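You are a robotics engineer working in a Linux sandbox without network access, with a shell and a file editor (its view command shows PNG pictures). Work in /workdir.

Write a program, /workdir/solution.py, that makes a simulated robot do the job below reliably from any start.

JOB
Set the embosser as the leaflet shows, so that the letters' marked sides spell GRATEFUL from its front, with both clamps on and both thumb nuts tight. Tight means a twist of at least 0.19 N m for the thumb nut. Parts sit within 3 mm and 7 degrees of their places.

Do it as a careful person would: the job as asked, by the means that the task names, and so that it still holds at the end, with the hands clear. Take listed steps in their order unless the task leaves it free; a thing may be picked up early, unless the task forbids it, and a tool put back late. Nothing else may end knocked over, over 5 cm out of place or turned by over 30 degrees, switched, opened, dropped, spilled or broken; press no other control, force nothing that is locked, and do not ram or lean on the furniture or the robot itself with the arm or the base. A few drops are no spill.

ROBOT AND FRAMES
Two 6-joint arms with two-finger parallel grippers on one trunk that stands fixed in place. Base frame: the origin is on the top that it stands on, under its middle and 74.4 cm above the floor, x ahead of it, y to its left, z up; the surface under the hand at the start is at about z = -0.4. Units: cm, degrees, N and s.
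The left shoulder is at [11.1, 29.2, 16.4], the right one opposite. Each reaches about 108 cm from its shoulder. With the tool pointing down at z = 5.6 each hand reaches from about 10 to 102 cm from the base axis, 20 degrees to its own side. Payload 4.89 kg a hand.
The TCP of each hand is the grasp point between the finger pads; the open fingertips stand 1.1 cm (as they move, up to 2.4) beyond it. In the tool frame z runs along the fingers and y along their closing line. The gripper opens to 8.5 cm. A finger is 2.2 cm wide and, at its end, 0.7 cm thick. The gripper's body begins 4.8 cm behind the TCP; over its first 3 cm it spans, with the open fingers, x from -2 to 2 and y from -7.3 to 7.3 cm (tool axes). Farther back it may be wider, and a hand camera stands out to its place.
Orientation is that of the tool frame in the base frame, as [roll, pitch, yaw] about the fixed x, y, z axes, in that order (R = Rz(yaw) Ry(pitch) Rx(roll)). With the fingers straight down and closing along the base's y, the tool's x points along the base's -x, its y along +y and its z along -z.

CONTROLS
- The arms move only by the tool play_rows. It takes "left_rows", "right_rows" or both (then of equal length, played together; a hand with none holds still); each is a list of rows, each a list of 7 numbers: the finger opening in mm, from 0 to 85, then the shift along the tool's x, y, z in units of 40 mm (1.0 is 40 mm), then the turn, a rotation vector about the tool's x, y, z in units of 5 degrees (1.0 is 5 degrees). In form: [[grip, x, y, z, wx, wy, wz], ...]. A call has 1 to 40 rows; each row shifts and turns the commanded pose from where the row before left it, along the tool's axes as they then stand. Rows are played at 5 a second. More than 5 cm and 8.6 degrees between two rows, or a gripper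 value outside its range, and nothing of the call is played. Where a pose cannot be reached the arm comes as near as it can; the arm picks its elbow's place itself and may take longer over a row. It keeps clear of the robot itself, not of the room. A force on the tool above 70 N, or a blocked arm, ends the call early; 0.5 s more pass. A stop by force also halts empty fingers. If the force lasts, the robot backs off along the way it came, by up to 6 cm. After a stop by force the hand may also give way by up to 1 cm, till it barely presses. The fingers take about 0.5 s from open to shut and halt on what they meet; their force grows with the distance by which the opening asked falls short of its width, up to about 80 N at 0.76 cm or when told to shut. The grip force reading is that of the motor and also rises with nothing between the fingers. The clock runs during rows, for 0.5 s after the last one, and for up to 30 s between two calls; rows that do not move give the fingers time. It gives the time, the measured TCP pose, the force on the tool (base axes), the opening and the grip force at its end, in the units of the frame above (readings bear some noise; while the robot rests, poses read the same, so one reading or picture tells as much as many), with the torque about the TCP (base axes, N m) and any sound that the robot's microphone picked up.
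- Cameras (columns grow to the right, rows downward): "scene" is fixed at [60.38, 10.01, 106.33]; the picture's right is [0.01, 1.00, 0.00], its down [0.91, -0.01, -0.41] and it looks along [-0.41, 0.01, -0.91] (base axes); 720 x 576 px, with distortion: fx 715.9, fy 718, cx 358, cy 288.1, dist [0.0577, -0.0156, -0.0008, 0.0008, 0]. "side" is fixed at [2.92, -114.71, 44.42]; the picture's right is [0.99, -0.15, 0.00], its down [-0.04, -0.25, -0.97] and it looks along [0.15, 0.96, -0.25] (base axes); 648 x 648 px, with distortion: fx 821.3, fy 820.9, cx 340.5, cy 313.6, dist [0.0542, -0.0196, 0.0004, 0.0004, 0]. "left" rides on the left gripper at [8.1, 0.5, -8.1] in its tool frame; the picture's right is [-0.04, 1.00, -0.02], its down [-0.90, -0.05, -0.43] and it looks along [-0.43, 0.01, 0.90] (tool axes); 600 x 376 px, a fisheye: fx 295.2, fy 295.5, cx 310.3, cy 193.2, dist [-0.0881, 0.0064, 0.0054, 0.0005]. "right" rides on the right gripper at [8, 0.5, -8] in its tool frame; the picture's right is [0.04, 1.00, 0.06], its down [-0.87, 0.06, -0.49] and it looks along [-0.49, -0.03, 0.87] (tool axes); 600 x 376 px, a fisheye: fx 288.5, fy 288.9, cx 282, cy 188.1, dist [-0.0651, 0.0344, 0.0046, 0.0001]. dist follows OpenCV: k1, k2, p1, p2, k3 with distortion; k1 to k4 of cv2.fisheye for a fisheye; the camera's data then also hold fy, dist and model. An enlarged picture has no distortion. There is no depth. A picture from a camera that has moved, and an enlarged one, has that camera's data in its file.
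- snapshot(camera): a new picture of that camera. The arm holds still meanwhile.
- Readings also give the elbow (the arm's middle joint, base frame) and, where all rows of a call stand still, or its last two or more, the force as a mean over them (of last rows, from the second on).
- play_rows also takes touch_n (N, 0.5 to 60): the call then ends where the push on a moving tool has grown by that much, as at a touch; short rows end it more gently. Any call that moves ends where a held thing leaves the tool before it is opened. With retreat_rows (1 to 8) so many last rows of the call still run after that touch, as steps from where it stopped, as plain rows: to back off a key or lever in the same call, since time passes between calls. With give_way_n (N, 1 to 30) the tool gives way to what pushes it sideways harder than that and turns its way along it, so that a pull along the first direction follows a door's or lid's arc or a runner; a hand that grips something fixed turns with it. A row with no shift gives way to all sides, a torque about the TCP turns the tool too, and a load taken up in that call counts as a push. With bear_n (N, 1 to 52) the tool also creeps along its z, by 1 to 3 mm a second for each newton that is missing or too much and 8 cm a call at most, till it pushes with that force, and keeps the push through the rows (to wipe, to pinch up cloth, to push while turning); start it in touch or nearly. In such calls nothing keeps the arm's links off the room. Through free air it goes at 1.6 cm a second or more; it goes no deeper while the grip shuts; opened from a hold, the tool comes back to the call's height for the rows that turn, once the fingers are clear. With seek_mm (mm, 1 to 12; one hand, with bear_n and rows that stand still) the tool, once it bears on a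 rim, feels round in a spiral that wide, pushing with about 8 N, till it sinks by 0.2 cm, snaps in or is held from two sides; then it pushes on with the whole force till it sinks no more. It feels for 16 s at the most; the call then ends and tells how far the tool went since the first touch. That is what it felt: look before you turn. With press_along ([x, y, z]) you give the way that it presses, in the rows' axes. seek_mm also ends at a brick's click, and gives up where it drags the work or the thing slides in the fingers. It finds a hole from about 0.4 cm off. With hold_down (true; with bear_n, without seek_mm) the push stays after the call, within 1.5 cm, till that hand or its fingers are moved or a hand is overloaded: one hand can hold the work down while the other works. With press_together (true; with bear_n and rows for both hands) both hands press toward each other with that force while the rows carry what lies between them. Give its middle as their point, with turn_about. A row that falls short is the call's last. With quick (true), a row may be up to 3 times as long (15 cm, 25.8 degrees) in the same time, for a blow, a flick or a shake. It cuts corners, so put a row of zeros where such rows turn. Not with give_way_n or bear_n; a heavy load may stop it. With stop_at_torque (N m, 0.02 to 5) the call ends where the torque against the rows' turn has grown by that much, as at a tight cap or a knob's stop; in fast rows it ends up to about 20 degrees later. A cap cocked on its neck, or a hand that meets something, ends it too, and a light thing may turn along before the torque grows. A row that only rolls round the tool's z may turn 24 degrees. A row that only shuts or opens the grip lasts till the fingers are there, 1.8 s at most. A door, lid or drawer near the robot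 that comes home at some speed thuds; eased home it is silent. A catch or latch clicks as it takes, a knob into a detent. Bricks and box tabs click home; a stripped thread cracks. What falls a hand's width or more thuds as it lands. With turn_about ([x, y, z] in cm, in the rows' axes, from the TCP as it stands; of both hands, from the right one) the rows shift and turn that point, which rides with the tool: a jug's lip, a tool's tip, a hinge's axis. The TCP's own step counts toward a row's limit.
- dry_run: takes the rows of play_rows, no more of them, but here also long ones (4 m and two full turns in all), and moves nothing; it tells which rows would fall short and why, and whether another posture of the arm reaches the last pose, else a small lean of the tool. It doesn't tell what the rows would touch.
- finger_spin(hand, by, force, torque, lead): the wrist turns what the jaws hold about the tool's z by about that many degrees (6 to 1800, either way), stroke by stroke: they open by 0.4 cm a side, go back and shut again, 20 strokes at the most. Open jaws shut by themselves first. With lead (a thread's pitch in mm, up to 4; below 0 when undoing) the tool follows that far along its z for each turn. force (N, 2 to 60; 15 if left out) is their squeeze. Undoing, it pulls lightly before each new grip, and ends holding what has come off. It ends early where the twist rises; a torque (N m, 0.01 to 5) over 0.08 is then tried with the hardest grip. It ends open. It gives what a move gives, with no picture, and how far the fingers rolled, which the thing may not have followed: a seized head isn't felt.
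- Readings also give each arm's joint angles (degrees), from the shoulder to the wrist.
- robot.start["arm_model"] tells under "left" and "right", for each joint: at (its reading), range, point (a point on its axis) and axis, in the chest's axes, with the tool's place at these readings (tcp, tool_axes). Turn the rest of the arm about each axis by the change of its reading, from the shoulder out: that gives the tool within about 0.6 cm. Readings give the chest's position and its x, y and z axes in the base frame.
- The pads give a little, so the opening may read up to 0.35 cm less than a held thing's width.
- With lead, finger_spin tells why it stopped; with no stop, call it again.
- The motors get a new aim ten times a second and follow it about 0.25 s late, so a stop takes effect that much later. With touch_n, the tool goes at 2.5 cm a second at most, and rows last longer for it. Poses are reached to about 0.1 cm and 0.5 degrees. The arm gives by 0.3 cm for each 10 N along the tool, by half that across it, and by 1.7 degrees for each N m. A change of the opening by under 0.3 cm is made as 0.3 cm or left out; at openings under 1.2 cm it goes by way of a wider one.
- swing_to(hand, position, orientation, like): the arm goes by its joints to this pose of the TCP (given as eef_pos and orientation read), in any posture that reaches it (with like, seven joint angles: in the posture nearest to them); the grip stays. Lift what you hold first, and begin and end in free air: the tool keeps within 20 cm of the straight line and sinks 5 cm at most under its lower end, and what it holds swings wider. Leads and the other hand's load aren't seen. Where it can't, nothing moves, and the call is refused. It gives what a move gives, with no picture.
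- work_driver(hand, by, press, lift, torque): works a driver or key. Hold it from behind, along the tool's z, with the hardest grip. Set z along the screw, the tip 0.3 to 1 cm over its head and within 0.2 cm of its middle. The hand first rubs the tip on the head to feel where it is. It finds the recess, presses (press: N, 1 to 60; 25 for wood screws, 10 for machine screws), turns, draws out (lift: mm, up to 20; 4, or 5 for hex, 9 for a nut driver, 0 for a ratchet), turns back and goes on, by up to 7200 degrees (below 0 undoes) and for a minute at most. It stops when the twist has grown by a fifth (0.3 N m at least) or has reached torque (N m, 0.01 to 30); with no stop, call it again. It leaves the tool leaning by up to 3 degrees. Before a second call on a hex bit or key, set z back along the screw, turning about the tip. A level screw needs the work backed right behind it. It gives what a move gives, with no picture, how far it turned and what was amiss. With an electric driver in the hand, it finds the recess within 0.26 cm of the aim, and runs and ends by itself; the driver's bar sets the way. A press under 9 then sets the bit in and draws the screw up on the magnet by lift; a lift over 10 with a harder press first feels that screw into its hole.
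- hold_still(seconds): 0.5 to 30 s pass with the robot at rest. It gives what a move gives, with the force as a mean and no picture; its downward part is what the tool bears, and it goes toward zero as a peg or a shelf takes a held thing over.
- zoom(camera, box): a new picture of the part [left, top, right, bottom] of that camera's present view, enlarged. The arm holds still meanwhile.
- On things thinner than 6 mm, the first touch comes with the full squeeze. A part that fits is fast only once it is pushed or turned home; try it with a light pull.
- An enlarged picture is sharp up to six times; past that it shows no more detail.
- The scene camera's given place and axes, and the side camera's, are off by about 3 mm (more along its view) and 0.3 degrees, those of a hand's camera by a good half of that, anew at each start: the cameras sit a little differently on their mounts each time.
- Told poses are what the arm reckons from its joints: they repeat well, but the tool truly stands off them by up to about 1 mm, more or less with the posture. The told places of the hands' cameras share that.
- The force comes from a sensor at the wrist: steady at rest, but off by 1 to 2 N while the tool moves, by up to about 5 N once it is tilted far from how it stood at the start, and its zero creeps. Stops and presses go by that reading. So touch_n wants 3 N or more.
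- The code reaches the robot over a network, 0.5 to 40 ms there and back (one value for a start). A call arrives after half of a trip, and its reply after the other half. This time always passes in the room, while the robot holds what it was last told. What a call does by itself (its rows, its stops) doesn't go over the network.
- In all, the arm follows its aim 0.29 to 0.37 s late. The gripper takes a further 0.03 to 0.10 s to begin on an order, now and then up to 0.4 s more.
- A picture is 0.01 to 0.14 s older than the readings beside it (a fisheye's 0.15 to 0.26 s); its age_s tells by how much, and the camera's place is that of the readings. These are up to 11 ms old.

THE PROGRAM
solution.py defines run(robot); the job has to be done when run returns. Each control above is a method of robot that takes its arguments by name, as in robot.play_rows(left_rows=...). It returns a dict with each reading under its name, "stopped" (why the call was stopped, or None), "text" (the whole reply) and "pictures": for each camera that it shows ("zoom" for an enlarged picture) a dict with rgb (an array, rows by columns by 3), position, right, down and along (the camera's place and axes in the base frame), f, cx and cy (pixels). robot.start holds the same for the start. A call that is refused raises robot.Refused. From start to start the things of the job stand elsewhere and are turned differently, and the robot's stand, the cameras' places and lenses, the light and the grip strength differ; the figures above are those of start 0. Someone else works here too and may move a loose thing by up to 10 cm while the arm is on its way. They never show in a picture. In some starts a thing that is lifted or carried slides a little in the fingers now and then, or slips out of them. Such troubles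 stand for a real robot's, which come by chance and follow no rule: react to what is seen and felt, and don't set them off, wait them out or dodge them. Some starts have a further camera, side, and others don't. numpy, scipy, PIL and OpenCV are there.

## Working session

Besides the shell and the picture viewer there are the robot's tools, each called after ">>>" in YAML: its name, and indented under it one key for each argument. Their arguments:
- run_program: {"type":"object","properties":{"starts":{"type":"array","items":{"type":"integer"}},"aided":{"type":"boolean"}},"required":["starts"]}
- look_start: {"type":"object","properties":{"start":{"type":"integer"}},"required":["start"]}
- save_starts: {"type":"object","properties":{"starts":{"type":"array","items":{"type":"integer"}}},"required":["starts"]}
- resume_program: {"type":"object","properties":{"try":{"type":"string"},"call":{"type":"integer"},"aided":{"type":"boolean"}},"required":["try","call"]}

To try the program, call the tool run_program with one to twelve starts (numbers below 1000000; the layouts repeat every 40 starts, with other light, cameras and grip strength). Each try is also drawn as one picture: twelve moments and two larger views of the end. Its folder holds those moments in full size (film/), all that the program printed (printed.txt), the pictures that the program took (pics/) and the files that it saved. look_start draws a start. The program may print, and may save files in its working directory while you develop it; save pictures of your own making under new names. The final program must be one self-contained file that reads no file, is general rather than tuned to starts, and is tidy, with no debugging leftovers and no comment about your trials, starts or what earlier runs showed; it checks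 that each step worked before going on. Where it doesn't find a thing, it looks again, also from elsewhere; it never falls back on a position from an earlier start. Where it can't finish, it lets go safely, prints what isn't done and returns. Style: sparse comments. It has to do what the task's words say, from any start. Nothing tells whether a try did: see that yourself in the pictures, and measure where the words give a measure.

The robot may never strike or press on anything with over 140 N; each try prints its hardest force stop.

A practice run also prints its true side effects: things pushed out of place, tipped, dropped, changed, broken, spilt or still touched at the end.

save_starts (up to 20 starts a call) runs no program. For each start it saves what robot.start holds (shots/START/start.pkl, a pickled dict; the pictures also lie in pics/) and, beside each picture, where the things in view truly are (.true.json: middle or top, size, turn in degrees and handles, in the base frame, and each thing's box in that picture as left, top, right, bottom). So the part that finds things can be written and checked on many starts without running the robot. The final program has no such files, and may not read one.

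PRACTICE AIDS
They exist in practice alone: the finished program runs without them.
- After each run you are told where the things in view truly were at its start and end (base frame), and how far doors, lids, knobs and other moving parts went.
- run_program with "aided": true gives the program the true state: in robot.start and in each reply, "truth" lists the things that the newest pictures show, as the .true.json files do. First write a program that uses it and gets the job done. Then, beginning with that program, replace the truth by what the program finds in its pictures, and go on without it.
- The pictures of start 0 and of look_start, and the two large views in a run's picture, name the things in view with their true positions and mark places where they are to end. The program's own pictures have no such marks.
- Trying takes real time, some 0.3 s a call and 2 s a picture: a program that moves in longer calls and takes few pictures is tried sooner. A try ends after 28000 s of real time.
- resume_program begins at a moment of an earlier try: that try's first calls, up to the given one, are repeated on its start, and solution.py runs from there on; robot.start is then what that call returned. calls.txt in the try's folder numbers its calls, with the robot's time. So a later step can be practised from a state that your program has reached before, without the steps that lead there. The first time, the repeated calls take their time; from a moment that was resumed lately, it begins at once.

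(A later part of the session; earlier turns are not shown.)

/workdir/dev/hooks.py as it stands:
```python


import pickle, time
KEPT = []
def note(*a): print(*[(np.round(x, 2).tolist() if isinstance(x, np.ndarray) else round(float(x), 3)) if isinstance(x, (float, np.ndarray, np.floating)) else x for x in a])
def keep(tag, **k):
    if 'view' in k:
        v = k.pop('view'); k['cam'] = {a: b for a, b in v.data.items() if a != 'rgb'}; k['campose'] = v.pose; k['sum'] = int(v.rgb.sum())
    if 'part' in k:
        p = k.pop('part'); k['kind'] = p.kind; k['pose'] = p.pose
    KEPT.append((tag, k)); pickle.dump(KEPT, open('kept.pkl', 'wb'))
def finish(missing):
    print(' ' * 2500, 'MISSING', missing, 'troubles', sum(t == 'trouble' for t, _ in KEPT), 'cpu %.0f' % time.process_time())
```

```bash
cd /workdir && wc -l src/*.py dev/*.py && cat build.sh && cat src/10_geom.py src/20_view.py src/30_shape.py
```

```text
   96 src/10_geom.py
   71 src/20_view.py
  202 src/30_shape.py
  145 src/40_models.py
  136 src/45_finder.py
  219 src/50_arm.py
   95 src/60_grasp.py
  174 src/70_bench.py
  280 src/80_job.py
   69 dev/base0.py
   24 dev/cam.py
   14 dev/clutter.py
   26 dev/feas.py
   12 dev/grip.py
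   13 dev/hooks.py
   87 dev/lib.py
   12 dev/mont.py
   28 dev/nominal.py
   30 dev/partdims.py
   14 dev/raildims.py
   30 dev/raildims2.py
   25 dev/raildims3.py
   24 dev/raildims4.py
    9 dev/railtest.py
   16 dev/stats.py
   11 dev/stats2.py
   16 dev/stripe.py
   11 dev/traytest.py
 1889 total
#!/bin/bash
cd /workdir
if [ "$1" = final ]; then cat src/*.py | grep -v '#DEV' > solution.py; else cat src/*.py dev/hooks.py $1 > solution.py; fi
python3 -m py_compile solution.py && wc -l solution.py
"""Sets the embosser: clamp, G R A T E F U L, clamp, two thumb nuts. Units are cm and degrees."""
import itertools
from dataclasses import dataclass, replace

import cv2
import numpy as np
from scipy import ndimage
from scipy.optimize import least_squares
from scipy.spatial.transform import Rotation

UP = np.array([0.0, 0.0, 1.0])


class Trouble(Exception):
    """A step did not work out, but may be tried again."""


class Lost(Exception):
    """The job cannot go on."""


# ---------------------------------------------------------------- geometry

def unit(v):
    return v / (np.linalg.norm(v, axis=-1, keepdims=True) + 1e-12)


def wrap(angle):
    return (angle + 180.0) % 360.0 - 180.0


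def heading(v):
    return np.degrees(np.arctan2(v[1], v[0]))


def toward(angle):
    return np.array([np.cos(np.radians(angle)), np.sin(np.radians(angle)), 0.0])


def frame(axes, origin):
    pose = np.eye(4)
    pose[:3, :3], pose[:3, 3] = axes, origin
    return pose


def shift(x=0.0, y=0.0, z=0.0):
    return frame(np.eye(3), [x, y, z])


def turn(x=0.0, y=0.0, z=0.0):
    return frame(cv2.Rodrigues(np.radians([float(x), float(y), float(z)]))[0], 0.0)


def invert(pose):
    return frame(pose[:3, :3].T, -pose[:3, :3].T @ pose[:3, 3])


def apply(pose, points):
    return np.asarray(points, float) @ pose[:3, :3].T + pose[:3, 3]


def turn_of(pose):
    return Rotation.from_matrix(pose[:3, :3]).as_rotvec(degrees=True)


def tilt_of(pose):
    return np.degrees(np.arccos(np.clip(pose[2, 2], -1, 1)))


def level_gap(a, b):
    return float(np.hypot(a[0] - b[0], a[1] - b[1]))


def pose_error(a, b):
    """The shift and turn from one pose to another; five degrees count as a centimetre."""
    change = invert(a) @ b
    return np.r_[change[:3, 3], turn_of(change) / 5]


def pose_gap(a, b):
    return np.linalg.norm(pose_error(a, b))


def nearest_on(poses, pose):
    """The pose on the line through the poses that is nearest to the given one."""
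    options = [poses[0]]
    for a, b in zip(poses, poses[1:]):
        leg = pose_error(a, b)
        part = leg * np.clip(pose_error(a, pose) @ leg / (leg @ leg + 1e-12), 0, 1)
        options.append(a @ shift(*part[:3]) @ turn(*5 * part[3:]))
    return min(options, key=lambda option: pose_gap(option, pose))


def pointing_down(position, yaw, lean=0.0):
    """Tool pose with the camera toward yaw; a positive lean tips the wrist away from that side."""
    return shift(*position) @ turn(z=yaw) @ turn(x=180) @ turn(y=lean)


# ---------------------------------------------------------------- pictures

class View:
    """A picture with its camera; `fix` corrects the told camera pose."""

    def __init__(self, picture, fix=None):
        self.data = picture
        self.rgb = np.ascontiguousarray(picture["rgb"], np.uint8)
        axes = np.stack([picture[k] for k in ("right", "down", "along")], 1)
        self.told = frame(Rotation.from_matrix(axes).as_matrix(), picture["position"])
        self.pose = self.told if fix is None else self.told @ fix
        self.focal = picture["f"]
        self.size = np.array(self.rgb.shape[1::-1])
        self.smoothed = {}

    @property
    def eye(self):
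        return self.pose[:3, 3]

    def project(self, points, pose=None):
        local = apply(invert(self.pose if pose is None else pose), points)
        x, y, z = local[..., 0], local[..., 1], local[..., 2]
        k = self.data.get("dist")
        if self.data.get("model") == "fisheye":
            r = np.hypot(x, y) + 1e-9
            t = np.arctan2(r, z)
            gain = t * np.polyval([k[3], k[2], k[1], k[0], 1.0], np.minimum(t * t, 1.5)) / r
            a, b = x * gain, y * gain
        else:
            a, b = x / np.maximum(z, 0.01), y / np.maximum(z, 0.01)
            if k is not None:
                r2 = np.minimum(a * a + b * b, 1.0)
                gain = np.polyval([k[4], k[1], k[0], 1.0], r2)
                a, b = (a * gain + 2 * k[2] * a * b + k[3] * (r2 + 2 * a * a),
                        b * gain + 2 * k[3] * a * b + k[2] * (r2 + 2 * b * b))
        return np.stack([self.focal * a + self.data["cx"],
                         self.data.get("fy", self.focal) * b + self.data["cy"]], -1)

    def inside(self, pixels, margin=0.0):
        return np.all((pixels >= margin) & (pixels <= self.size - 1 - margin), -1)

    def pixels_per_cm(self, point):
        return self.focal / max(apply(invert(self.pose), point)[2], 1.0)

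    def tone(self, blur):
        """Smoothed log intensities, in which edges count alike on dark and on bright things."""
        blur = round(2 * blur) / 2
        if blur not in self.smoothed:
            soft = cv2.GaussianBlur(self.rgb.astype(np.float32), (0, 0), blur)
            self.smoothed[blur] = np.log(soft + 25.0)
        return self.smoothed[blur]

    def colours(self, points):
        """The colours seen at a grid of points, and which of the points are in the picture."""
        pixels = self.project(points)
        return sample(self.rgb, pixels).astype(np.float32), self.inside(pixels)


def sample(image, pixels):
    pixels = np.clip(pixels, -1e4, 1e4).astype(np.float32)
    return cv2.remap(image, pixels[..., 0], pixels[..., 1], cv2.INTER_LINEAR,
                     borderMode=cv2.BORDER_REPLICATE)


def level_grid(centre, half_x, half_y, step):
    """Points of a level plane; the first index runs along x, the second along y."""
    nx, ny = int(round(half_x / step)), int(round(half_y / step))
    x, y = np.meshgrid(np.arange(-nx, nx + 1) * step, np.arange(-ny, ny + 1) * step, indexing="ij")
    return np.stack([x, y, np.zeros_like(x)], -1) + np.asarray(centre, float)


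# ---------------------------------------------------------------- shapes and edge fitting

def corners(box):
    return np.array(list(itertools.product(*np.transpose(box))))


def outline(points):
    return [(points[i - 1], points[i]) for i in range(len(points))]


def line_points(a, b, spacing):
    count = max(int(round(np.linalg.norm(b - a) / spacing)), 1)
    return a + np.outer((np.arange(count) + 0.75) / (count + 0.5), b - a), np.tile(unit(b - a), (count, 1))


class Shape:
    """Boxes (low, high), upright cylinders (x, y, radius, z0, z1), and rings and lines on their faces."""

    def __init__(self, scale, boxes=(), cylinders=(), rings=(), lines=(), fillers=()):
        boxes, fillers, lines = (scale * np.reshape(pairs, (-1, 2, 3)) for pairs in (boxes, fillers, lines))
        self.boxes = np.concatenate([boxes, fillers])
        self.cylinders = scale * np.reshape(cylinders, (-1, 5))
        self.rings = list(scale * np.reshape(rings, (-1, 4)))
        self.rings += [(x, y, r, z) for x, y, r, *ends in self.cylinders for z in ends]
        self.lines = list(lines)
        for box in boxes:
            self.lines += [corners(box)[[i, i | bit]] for i in range(8) for bit in (1, 2, 4) if not i & bit]
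        self.sampled = {}
        self.points = self.creases(0.25)[0]
        self.low, self.high = self.points.min(0), self.points.max(0)
        self.middle = (self.low + self.high) / 2
        self.radius = np.linalg.norm(self.points - self.middle, axis=1).max()

    def creases(self, spacing):
        """Points on the fixed edges, with the edges' directions."""
        if spacing not in self.sampled:
            pieces = [line_points(a, b, spacing) for a, b in self.lines]
            for x, y, r, z in self.rings:
                angles = np.linspace(0, 360, max(int(2 * np.pi * r / spacing), 12), endpoint=False)
                spokes = np.array([toward(angle) for angle in angles])
                pieces.append(([x, y, z] + r * spokes, np.cross(UP, spokes)))
            self.sampled[spacing] = np.concatenate(pieces, 1)
        return self.sampled[spacing]

    def edges(self, eye, spacing):
        """The creases, and the cylinders' outlines as the eye sees them."""
        pieces = [self.creases(spacing)]
        for x, y, r, z0, z1 in self.cylinders:
            spread = np.degrees(np.arccos(r / max(level_gap(eye, (x, y)), r)))
            for sign in (-1, 1):
                side = np.array([x, y, 0]) + r * toward(heading(eye - [x, y, 0]) + sign * spread)
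                pieces.append(line_points(side + z0 * UP, side + z1 * UP, spacing))
        return np.concatenate(pieces, 1)

    def hides(self, points, eye, inset=0.01):
        """Which of the points lie behind the shape, seen from the eye."""
        ray = eye - points + 1e-9
        hidden = np.zeros(points.shape[:-1], bool)
        for low, high in self.boxes:
            a, b = (low + inset - points) / ray, (high - inset - points) / ray
            hidden |= np.maximum(np.minimum(a, b).max(-1), 0) < np.minimum(np.maximum(a, b).min(-1), 1)
        for x, y, r, z0, z1 in self.cylinders:
            away = points[..., :2] - [x, y]
            square = (ray[..., :2] ** 2).sum(-1)
            nearest = -(away * ray[..., :2]).sum(-1) / square
            chord = nearest ** 2 - ((away ** 2).sum(-1) - (r - inset) ** 2) / square
            half = np.sqrt(np.maximum(chord, 0))
            a, b = (z0 + inset - points[..., 2]) / ray[..., 2], (z1 - inset - points[..., 2]) / ray[..., 2]
            enter = np.maximum(np.maximum(np.minimum(a, b), nearest - half), 0)
            hidden |= enter < np.minimum(np.maximum(a, b), nearest + half)
        return hidden


def visible_edges(view, shape, pose, spacing, screens=(), scale=1.0):
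    """Edge points that show in the view: their places on the shape, their pixels and their normals."""
    eye = apply(invert(pose), view.eye) / scale
    points, tangents = shape.edges(eye, spacing)
    places = apply(pose, scale * points)
    pixels = view.project(places)
    run = view.project(apply(pose, scale * points + 0.01 * tangents)) - pixels
    keep = view.inside(pixels, 4) & ~shape.hides(points, eye)
    keep &= np.linalg.norm(run, axis=1) * np.linalg.norm(places - view.eye, axis=1) > 0.0025 * view.focal
    for other, other_pose in screens:
        back = invert(other_pose)
        keep &= ~other.hides(apply(back, places), apply(back, view.eye))
    return points[keep], pixels[keep], unit(run[keep]) @ [[0, 1], [-1, 0]]


def edge_offsets(view, pixels, normals, reach):
    """How far along each normal the picture's edge lies, in pixels, and how clear it is."""
    if not len(pixels):
        return np.zeros(0), np.zeros(0)
    step = max(0.5, reach / 16)
    steps = np.arange(-np.ceil(reach / step) - 2, np.ceil(reach / step) + 3) * step
    line = pixels[:, None] + steps[:, None] * normals[:, None]
    sideways = (normals @ [[0, -1], [1, 0]])[:, None]
    tone = view.tone(max(1.0, step))
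    profile = np.mean([sample(tone, line + k * sideways) for k in (-4, -2, 0, 2, 4)], 0)
    slope = np.linalg.norm(profile[:, 2:] - profile[:, :-2], axis=2) / (2 * step) * max(1.0, step)
    before, here, after = slope[:, :-2], slope[:, 1:-1], slope[:, 2:]
    clear = here ** 2 / (here ** 2 + 0.03 ** 2) * ((here >= before) & (here > after))
    best = np.argmax(clear * here ** 0.25 * np.exp(-(steps[2:-2] / reach) ** 2), 1)
    at = np.arange(len(best)), best
    between = 0.5 * (before[at] - after[at]) / np.minimum(before[at] - 2 * here[at] + after[at], -1e-9)
    return steps[2:-2][best] + step * np.clip(between, -1, 1), clear[at]


def fit_edges(views, shape, state_of, spread, reaches, spacing, screens=()):
    """Moves a shape's edges onto those in the pictures.

    state_of maps the unknowns to the shape's pose, its scale and a camera fix (or None); spread gives
    how large each unknown may be expected to be, and reaches how far edges are sought in each round.
    Returns that state and the share of edge points that found their edge.
    """
    spread = np.asarray(spread, float)
    values = np.zeros(len(spread))
    share = 0.0
    for reach in reaches:
        pose, scale, fix = state_of(values)
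        found = []
        for view in views:
            if fix is not None:
                view.pose = view.told @ fix
            points, pixels, normals = visible_edges(view, shape, pose, spacing, screens, scale)
            if len(points):
                span = max(reach * view.pixels_per_cm(apply(pose, scale * points.mean(0))), 2.0)
                offsets, clear = edge_offsets(view, pixels, normals, span)
                found.append((view, points, normals / span, pixels + offsets[:, None] * normals, clear))
        if not found:
            return state_of(values), 0.0

        def misses(trial):
            pose, scale, fix = state_of(trial)
            return np.concatenate([
                ((view.project(apply(pose, scale * points), None if fix is None else view.told @ fix) - seen)
                 * normals).sum(1) for view, points, normals, seen, _ in found])

        clear = np.concatenate([entry[4] for entry in found])
        miss = misses(values)
        slopes = np.stack([(misses(values + nudge) - miss) / 1e-3 for nudge in np.diag(1e-3 * spread)], 1)
        change = np.zeros(len(spread))
        for width in (0.8, 0.5, 0.35, 0.25, 0.25):
            weights = clear / (1 + ((miss + slopes @ change) / width) ** 2) ** 2 / width ** 2
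            change = -np.linalg.solve((slopes.T * weights) @ slopes + 4 * np.eye(len(spread)),
                                      (slopes.T * weights) @ miss + 4 * values / spread)
        values = values + change * spread
        share = float(np.mean(clear * np.exp(-((miss + slopes @ change) / 0.6) ** 4)))
    return state_of(values), share


def edge_field(view, centre, half, step):
    """The picture's edges on a level square, as vectors of twice their angle."""
    pixels = view.project(level_grid(centre, half, half, step / 2))
    tone = sample(view.tone(max(1.0, 0.3 * step * view.pixels_per_cm(centre))), pixels)
    slopes = [slope - cv2.GaussianBlur(slope, (0, 0), 4) for slope in np.gradient(tone, axis=(0, 1))]
    doubled = ((slopes[0] + 1j * slopes[1]) ** 2).sum(2) * view.inside(pixels, 2)
    doubled /= cv2.dilate(np.abs(doubled), np.ones((9, 9))) / 3 + np.abs(doubled) + 0.02 ** 2
    return cv2.GaussianBlur(np.dstack([doubled.real, doubled.imag]).astype(np.float32), (0, 0), 1.3)[::2, ::2]


def search(views, shape, poses, half, step, rises=(0.0,), count=1):
    """Slides the poses over a level square; gives the (score, pose) at which the edges match best."""
    centre = np.mean([apply(pose, shape.middle) for pose in poses], 0)
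    span = int(half / step)
    arm = int(1.3 * shape.radius / step) + 1
    slack = int(np.abs(rises).max() / step) + 1
    fields = [edge_field(view, centre, (span + arm + slack) * step, step) for view in views]
    leans = [np.clip((centre - view.eye)[:2] / (view.eye - centre)[2], -1, 1) for view in views]
    best = np.full((2 * span + 1, 2 * span + 1), -1.0, np.float32)
    chosen = np.zeros(best.shape, int)
    for index, pose in enumerate(poses):
        scores = np.zeros((len(rises), *best.shape), np.float32)
        for view, edges, lean in zip(views, fields, leans):
            eye = apply(invert(pose), view.eye)
            points, tangents = shape.edges(eye, max(1.5 * step, shape.radius / 40))
            shown = ~shape.hides(points, eye)
            rays = apply(pose, [points[shown], points[shown] + 0.01 * tangents[shown]]) - view.eye
            cast = (view.eye - centre + rays * (centre - view.eye)[2] / rays[..., 2:])[..., :2]
            run = (cast[1] - cast[0]) @ [1, 1j]
            doubled = -run ** 2 / (np.abs(run) + 1e-9) / np.abs(run).sum()
            stencil = np.zeros((2 * arm + 1, 2 * arm + 1, 2), np.float32)
            cells = np.clip(np.rint(cast[0] / step).astype(int) + arm, 0, 2 * arm)
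            np.add.at(stencil, tuple(cells.T), np.stack([doubled.real, doubled.imag], 1))
            match = cv2.matchTemplate(edges, stencil, cv2.TM_CCORR) / len(views)
            for score, rise in zip(scores, rises):
                i, j = np.rint(slack + lean * rise / step).astype(int)
                score += match[i:i + len(best), j:j + len(best)]
        for level, score in enumerate(scores):
            chosen[score > best] = index * len(rises) + level
            best = np.maximum(best, score)
    found = []
    for i, j in peaks(best, 1.2 / step, count):
        index, level = divmod(chosen[i, j], len(rises))
        found.append((float(best[i, j]), shift((i - span) * step, (j - span) * step, rises[level]) @ poses[index]))
    return found


def peaks(scores, gap, count):
    cells = np.argwhere(scores == ndimage.maximum_filter(scores, 2 * int(gap) + 1))
    return cells[np.argsort(-scores[tuple(cells.T)])[:count]]
```

```bash
cd /workdir && cat src/40_models.py src/45_finder.py
```

```text
# ---------------------------------------------------------------- the embosser and its parts
# Sizes are nominal; one scale, measured on the rail, applies to all of them.
# Rail: x runs to the right as seen from the front, z = 0 is the channel's floor.
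# Letter: the marked side and the top of the glyph face -y. Clamp: the hole is at the origin, the block at +x.

WORD = "GRATEFUL"
WIDTHS = {"G": 1.85, "R": 1.65, "A": 1.95, "T": 1.55, "E": 1.45, "F": 1.35, "U": 1.75, "L": 1.25,
          "P": 1.55, "K": 1.65}
GLYPHS = {  # outlines in tenths of a millimetre; a slash starts a hole
    "G": "-72,-30 -51,-54 -24,-69 24,-75 42,-72 75,-62 76,-32 27,-47 -10,-44 -27,-35 -39,-21 -45,0 -40,20 "
         "-26,35 -10,44 21,48 45,44 46,24 15,24 15,-3 79,-3 79,62 46,72 12,75 -23,69 -52,54 -72,31 -79,0",
    "R": "-69,-75 -4,-73 21,-61 30,-49 34,-29 26,-7 12,4 26,18 69,75 29,75 -6,28 -16,18 -36,14 -36,75 "
         "-69,75 / -36,-48 -36,-13 -13,-15 -3,-22 0,-33 -6,-44 -14,-47",
    "A": "-84,75 -11,-75 11,-75 84,75 50,75 29,33 -29,33 -50,75 / 16,6 0,-26 -16,6",
    "T": "-64,-75 64,-75 64,-47 15,-47 15,75 -15,75 -15,-47 -64,-47",
    "E": "-57,-75 56,-75 56,-47 -22,-47 -22,-14 52,-14 52,13 -22,13 -22,47 57,47 57,75 -57,75",
    "F": "54,-75 54,-47 -16,-47 -16,-18 54,-18 54,10 -16,10 -16,75 -54,75 -54,-75",
    "U": "-75,-75 -41,-75 -40,28 -26,42 0,48 26,42 40,28 41,-75 75,-75 75,15 70,40 55,60 30,71 0,75 "
         "-30,71 -55,60 -70,40 -75,15",
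    "L": "-49,-75 -19,-75 -19,47 49,47 49,75 -49,75",
    "P": "26,-72 46,-62 58,-48 62,-32 58,-12 46,1 25,11 -25,14 -25,75 -62,75 -62,-75 0,-75 "
         "/ -25,-47 -25,-13 8,-14 22,-24 23,-37 12,-46",
    "K": "-66,-69 -38,-69 -38,-17 14,-69 51,-69 -12,-3 66,69 25,69 -38,12 -38,69 -66,69",
}
HALF_DEPTH = 0.9
LETTER_HEIGHT = 2.48
FACE_HEIGHT = 2.6
TONGUE_HEIGHT = 1.0
BLOCK_START, BLOCK_END = 2.55, 4.0
NUT_RADIUS, NUT_HEIGHT = 1.31, 1.25
STUD_X, STUD_HEIGHT = 10.83, 2.21
RAIL_HEIGHT, WALL_HEIGHT = 1.63, 0.81
STRIPE_LENGTH, STRIPE_Y = 13.44, -2.88
TRAY_FLOOR, TRAY_RIM = 0.45, 1.1


def rectangle(half_x, half_y, z, y=0.0):
    return [(-half_x, y - half_y, z), (half_x, y - half_y, z), (half_x, y + half_y, z), (-half_x, y + half_y, z)]


def glyph_loops(letter):
    return [np.array([pair.split(",") for pair in loop.split()], float) / 100 for loop in GLYPHS[letter].split("/")]


def rail_shape(scale):
    boxes = [((-12.88, -3.59, -RAIL_HEIGHT), (12.88, 3.59, -0.08))]
    lines = outline(rectangle(STRIPE_LENGTH / 2, 0.255, 0.02, STRIPE_Y))
    cylinders, rings, walls = [], [], []
    tab = 0.46 - RAIL_HEIGHT
    for side in (-1, 1):
        section = [(1.775, 0), (1.775, WALL_HEIGHT), (1.087, WALL_HEIGHT), (0.965, 0.665), (0.965, 0)]
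        ends = [[(x, side * y, z) for y, z in section] for x in (-12.48, 12.48)]
        lines += [*zip(*ends), *outline(ends[0]), *outline(ends[1])]
        walls += [np.sort([ends[0][0], ends[1][i]], 0) for i in (2, 3)]
        boxes.append(np.sort([(side * 12.88, -1.2, -RAIL_HEIGHT), (side * 15.15, 1.2, tab)], 0))
        cylinders += [(side * STUD_X, 0, 0.307, 0, STUD_HEIGHT - 0.14), (side * 14.1, 0, 0.47, tab, tab + 0.32)]
        rings.append((side * STUD_X, 0, 0.2, STUD_HEIGHT))
    return Shape(scale, boxes, cylinders, rings, lines, walls)


def part_shape(kind, scale):
    if kind == "clamp":
        return Shape(scale, [((-1.2, -HALF_DEPTH, 0), (BLOCK_START, HALF_DEPTH, TONGUE_HEIGHT)),
                             ((BLOCK_START, -HALF_DEPTH, 0), (BLOCK_END, HALF_DEPTH, 2.2))],
                     rings=[(0, 0, 0.365, z) for z in (0, TONGUE_HEIGHT)])
    if kind == "nut":
        return Shape(scale, cylinders=[(0, 0, NUT_RADIUS, 0.11, NUT_HEIGHT - 0.11)],
                     rings=[(0, 0, r, z) for r in (0.335, NUT_RADIUS - 0.1) for z in (0, NUT_HEIGHT)])
    half = WIDTHS[kind] / 2
    lines = outline(rectangle(half - 0.07, HALF_DEPTH - 0.07, LETTER_HEIGHT + 0.02))
    for loop in glyph_loops(kind):
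        lines += outline([(x, y, FACE_HEIGHT) for x, y in loop])
    return Shape(scale, [((-half, -HALF_DEPTH, 0), (half, HALF_DEPTH, LETTER_HEIGHT))], lines=lines)


def stripe_places(view, centre, half_x, half_y):
    """Where red bars as long as the rail's stripe lie, as (middle, direction), the reddest first."""
    grid = level_grid(centre, half_x, half_y, 0.15)
    colours, shown = view.colours(grid)
    tone = np.log(cv2.GaussianBlur(colours, (0, 0), 1) + 25)
    ridge = cv2.morphologyEx(tone[..., 0] - tone[..., 1], cv2.MORPH_TOPHAT, np.ones((11, 11))) * shown
    bars = []
    for level in (0.2, 0.12):
        labels = ndimage.label(ridge > level, np.ones((3, 3)))[0]
        for label, window in enumerate(ndimage.find_objects(labels), 1):
            inside = labels[window] == label
            points = grid[window][inside]
            if len(points) > 100 and all(level_gap(points.mean(0), bar[1]) > 2 for bar in bars):
                spreads, axes = np.linalg.eigh(np.cov(points[:, :2].T))
                width, length = np.sqrt(12 * np.abs(spreads))
                if width < 1.4 and 0.75 < length / STRIPE_LENGTH < 1.2:
                    bars.append((np.percentile(ridge[window][inside], 80), points.mean(0), heading(axes[:, 1])))
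    return [bar[1:] for bar in sorted(bars, key=lambda bar: -bar[0])]


def match_rail(view, middle, direction):
    """The rail round a red bar, as (score, pose, scale)."""
    matches = []
    for scale in np.arange(0.88, 1.13, 0.02):
        poses = [shift(*middle) @ turn(z=direction + flip + skew) @ shift(y=-scale * STRIPE_Y)
                 for flip in (0, 180) for skew in (-1, 0, 1)]
        matches.append((*search([view], rail_shape(scale), poses, 1.2, 0.15)[0], scale))
    return max(matches, key=lambda match: match[0])


def tray_places(view, centre):
    """Where small yellow things lie on a dark ground, the likeliest first."""
    grid = level_grid(centre, 45, 65, 0.25)
    colours, shown = view.colours(grid)
    tone = np.log(colours + 25)
    ground = np.log(cv2.medianBlur(colours.astype(np.uint8), 29) + 25.0)
    dark = shown & (ground.max(2) < np.percentile(ground.max(2)[shown], 80) - 0.45)
    spots = np.clip((tone - ground) @ [1, 0, -1] - 0.15, 0, 0.2) * ndimage.minimum_filter(dark, 9)
    density = np.sqrt(ndimage.gaussian_filter(spots, 30)) * ndimage.gaussian_filter(1.0 * dark, 20)
    return [grid[i, j] for i, j in peaks(density, 30, 4)]


def measure_rail(views, pose, scale, scale_doubt):
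    """The rail's pose and scale and the camera's fix that suit all of one hand's views, and how well."""
    shape, sights = rail_shape(1.0), []
    for view in views:
        guesses = [shift(z=z) @ pose @ turn(z=yaw) for z in np.arange(-1.6, 1.7, 0.4) for yaw in (-1, 0, 1)]
        _, rough = search([view], rail_shape(scale), guesses, 2.5, 0.1)[0]
        (seen, _, _), share = fit_edges([view], shape, lambda v: (shift(*v[:3]) @ rough @ turn(z=v[3]), scale, None),
                                        [0.3, 0.3, 0.5, 1.0], [0.15, 0.1, 0.1, 0.07, 0.07], 0.15)
        note('view share', share, seen[:3, 3], heading(seen[:3, 0]))  #DEV
        if share > 0.2:
            sights.append((view, *visible_edges(view, shape, seen, 1.0, scale=scale)[:2]))
    if len(sights) < 3:
        raise Trouble("the hand's camera did not make out the embosser")

    def state_of(v):
        return shift(*v[:3]) @ pose @ turn(z=v[3]), scale + v[4], shift(*v[5:8]) @ turn(*v[8:])

    def misses(v):
        trial, size, fix = state_of(v)
        errors = [view.project(apply(trial, size * points), view.told @ fix) - pixels for view, points, pixels in sights]
        return np.r_[np.concatenate(errors).ravel() / 5, v / spread]

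    spread = np.array([2, 2, 2, 2, scale_doubt, 0.3, 0.3, 0.5, 0.2, 0.2, 0.3])
    first = least_squares(misses, np.zeros(11), x_scale=spread, loss="cauchy").x
    return fit_edges([sight[0] for sight in sights], shape, lambda v: state_of(first + v), spread / 4,
                     [0.1, 0.07, 0.07, 0.05, 0.05], 0.1)


# ---------------------------------------------------------------- finding parts

@dataclass(eq=False)
class Part:
    kind: str
    shape: Shape
    pose: np.ndarray
    score: float = 0.0

    @property
    def middle(self):
        return apply(self.pose, self.shape.middle)

    @property
    def points(self):
        return apply(self.pose, self.shape.points)

    @property
    def upright(self):
        return tilt_of(self.pose) < 8


class Finder:
    """Finds and measures loose parts in pictures."""

    CELL, PATCH = 0.11, 23
    YAWS = np.arange(0, 360, 7.5)

    def __init__(self, scale):
        self.scale = scale
        self.shapes = {kind: part_shape(kind, scale) for kind in [*WIDTHS, "clamp", "nut"]}
        self.ink = {}
        for letter in WIDTHS:
            ink = np.zeros((301, 301), np.float32)
            cv2.fillPoly(ink, [np.rint(100 * loop + 150).astype(np.int32) for loop in glyph_loops(letter)], 1.0)
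            self.ink[letter] = cv2.GaussianBlur(ink, (0, 0), 5)
        reach = self.PATCH // 2 * self.CELL
        patch = level_grid([0, 0, 0], reach, reach, self.CELL)
        masks, stencils = [], []
        for letter, yaw in itertools.product(WIDTHS, self.YAWS):
            local = apply(turn(z=-yaw), patch)[..., :2]
            mask = np.all(np.abs(local) < self.face_half(letter), -1)
            ink = sample(self.ink[letter], 100 * local + 150)
            masks.append(mask.ravel())
            stencils.append(unit(((ink - ink[mask].mean()) * mask).ravel()))
        self.masks, self.stencils = np.float32(masks).T, np.float32(stencils).T

    @staticmethod
    def face_half(letter):
        return WIDTHS[letter] / 2 - 0.13, HALF_DEPTH - 0.13

    def part(self, kind, pose):
        return Part(kind, self.shapes[kind], pose)

    def letter_guesses(self, view, floor, half):
        """Upright letters standing at the floor point's height, by their glyphs."""
        step, rim = self.CELL * self.scale, self.PATCH // 2
        grid = level_grid(floor + FACE_HEIGHT * self.scale * UP, half + rim * step, half + rim * step, step)
        pixels = view.project(grid)
        tone = sample(view.tone(max(1.0, 0.4 * step * view.pixels_per_cm(floor))), pixels)[..., :2].mean(2)
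        contrast = cv2.blur(tone ** 2, (11, 11)) - cv2.blur(tone, (11, 11)) ** 2
        lively = (contrast > 0.1 ** 2) & ndimage.minimum_filter(view.inside(pixels), 17)
        lively, grid = lively[rim:-rim, rim:-rim], grid[rim:-rim, rim:-rim]
        patches = np.lib.stride_tricks.sliding_window_view(np.exp(tone - 5), (self.PATCH, self.PATCH))[lively]
        patches = patches.reshape(-1, self.PATCH ** 2)
        spread = patches ** 2 @ self.masks - (patches @ self.masks) ** 2 / self.masks.sum(0)
        matches = patches @ self.stencils / np.sqrt(spread + 0.1)
        best, rows = np.zeros(lively.shape), np.cumsum(lively).reshape(lively.shape) - 1
        best[lively] = matches.max(1)
        guesses = []
        for i, j in peaks(best, 0.8 / step, 24):
            if best[i, j] > 0.55:
                for letter, scores in zip(WIDTHS, matches[rows[i, j]].reshape(len(WIDTHS), -1)):
                    if scores.max() > best[i, j] - 0.1:
                        pose = shift(*grid[i, j, :2], floor[2]) @ turn(z=self.YAWS[scores.argmax()])
                        guesses.append(self.part(letter, pose))
        return guesses

    def outline_guesses(self, view, kind, floor, half, count):
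        yaws = [0] if kind == "nut" else np.arange(0, 360, 4)
        poses = [shift(*floor) @ turn(z=yaw) @ shift(x=-self.shapes[kind].middle[0]) for yaw in yaws]
        return [self.part(kind, pose) for _, pose in search([view], self.shapes[kind], poses, half, 0.12, count=count)]

    def glyph_match(self, view, part):
        face = level_grid([0, 0, FACE_HEIGHT], *self.face_half(part.kind), 0.04)
        seen = view.colours(apply(part.pose, self.scale * face))[0][..., :2].mean(2)
        ink = sample(self.ink[part.kind], 100 * face[..., :2] + 150)
        return float(unit((seen - seen.mean()).ravel()) @ unit((ink - ink.mean()).ravel()))

    def refine(self, views, part, spread, reaches=(0.2, 0.15, 0.1, 0.07, 0.05), screens=()):
        """Fits the part to the views; spread is the doubt in its shift and turn, in its own axes."""
        pivot = shift(*part.shape.middle)
        start, back = part.pose @ pivot, invert(pivot)
        (pose, _, _), share = fit_edges(views, part.shape,
                                        lambda v: (start @ shift(*v[:3]) @ turn(*v[3:]) @ back, 1.0, None),
                                        np.maximum(spread, 1e-3), reaches, 0.08, screens)
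        return replace(part, pose=pose, score=share)

    @staticmethod
    def tint(view, part):
        """How much yellower and how much lighter the part is than what lies round it."""
        spokes = view.project(part.points) - view.project(part.middle)
        inner, outer = sample(view.tone(1.5), view.project(part.middle) + np.array([0.85 * spokes, 1.5 * np.abs(spokes).max() * unit(spokes)]))
        return (np.percentile(inner @ [0.5, 0.5, -1], 70) - np.median(outer @ [0.5, 0.5, -1]),
                np.median(inner) - np.percentile(outer, 70))

    def rating(self, view, part):
        """How much the picture looks like the fitted part; above 1 it is taken for one."""
        if part.kind in WIDTHS:
            return min(self.glyph_match(view, part) / 0.72, part.score / 0.45)
        return part.score / 0.5

    def standing(self, view, floor, half, kinds=None, screens=()):
        """The upright parts in a square round the floor point."""
        kinds = kinds or list(self.shapes)
        guesses = self.letter_guesses(view, floor, half) if set(kinds) & set(WIDTHS) else []
        for kind in {"clamp", "nut"} & set(kinds):
            guesses += self.outline_guesses(view, kind, floor, half, 2 + int(half / 2))
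        rated = []
        for guess in guesses:
            part = self.refine([view], guess, [0.2, 0.2, 0.02, 0, 0, 5], screens=screens)
            rated.append((self.rating(view, part), part))
        self.rated = rated  #DEV
        parts = []
        for rating, part in sorted(rated, key=lambda entry: -entry[0]):
            if rating > 1 and not any(overlap(part, other) for other in parts):
                parts.append(part)
        return [part for part in parts if part.kind in kinds]


def overlap(part, other):
    local = apply(invert(other.pose), part.points)
    return np.all((local > other.shape.low + 0.45) & (local < other.shape.high - 0.45), 1).any() or \
        np.linalg.norm(part.middle - other.middle) < 1.0
```

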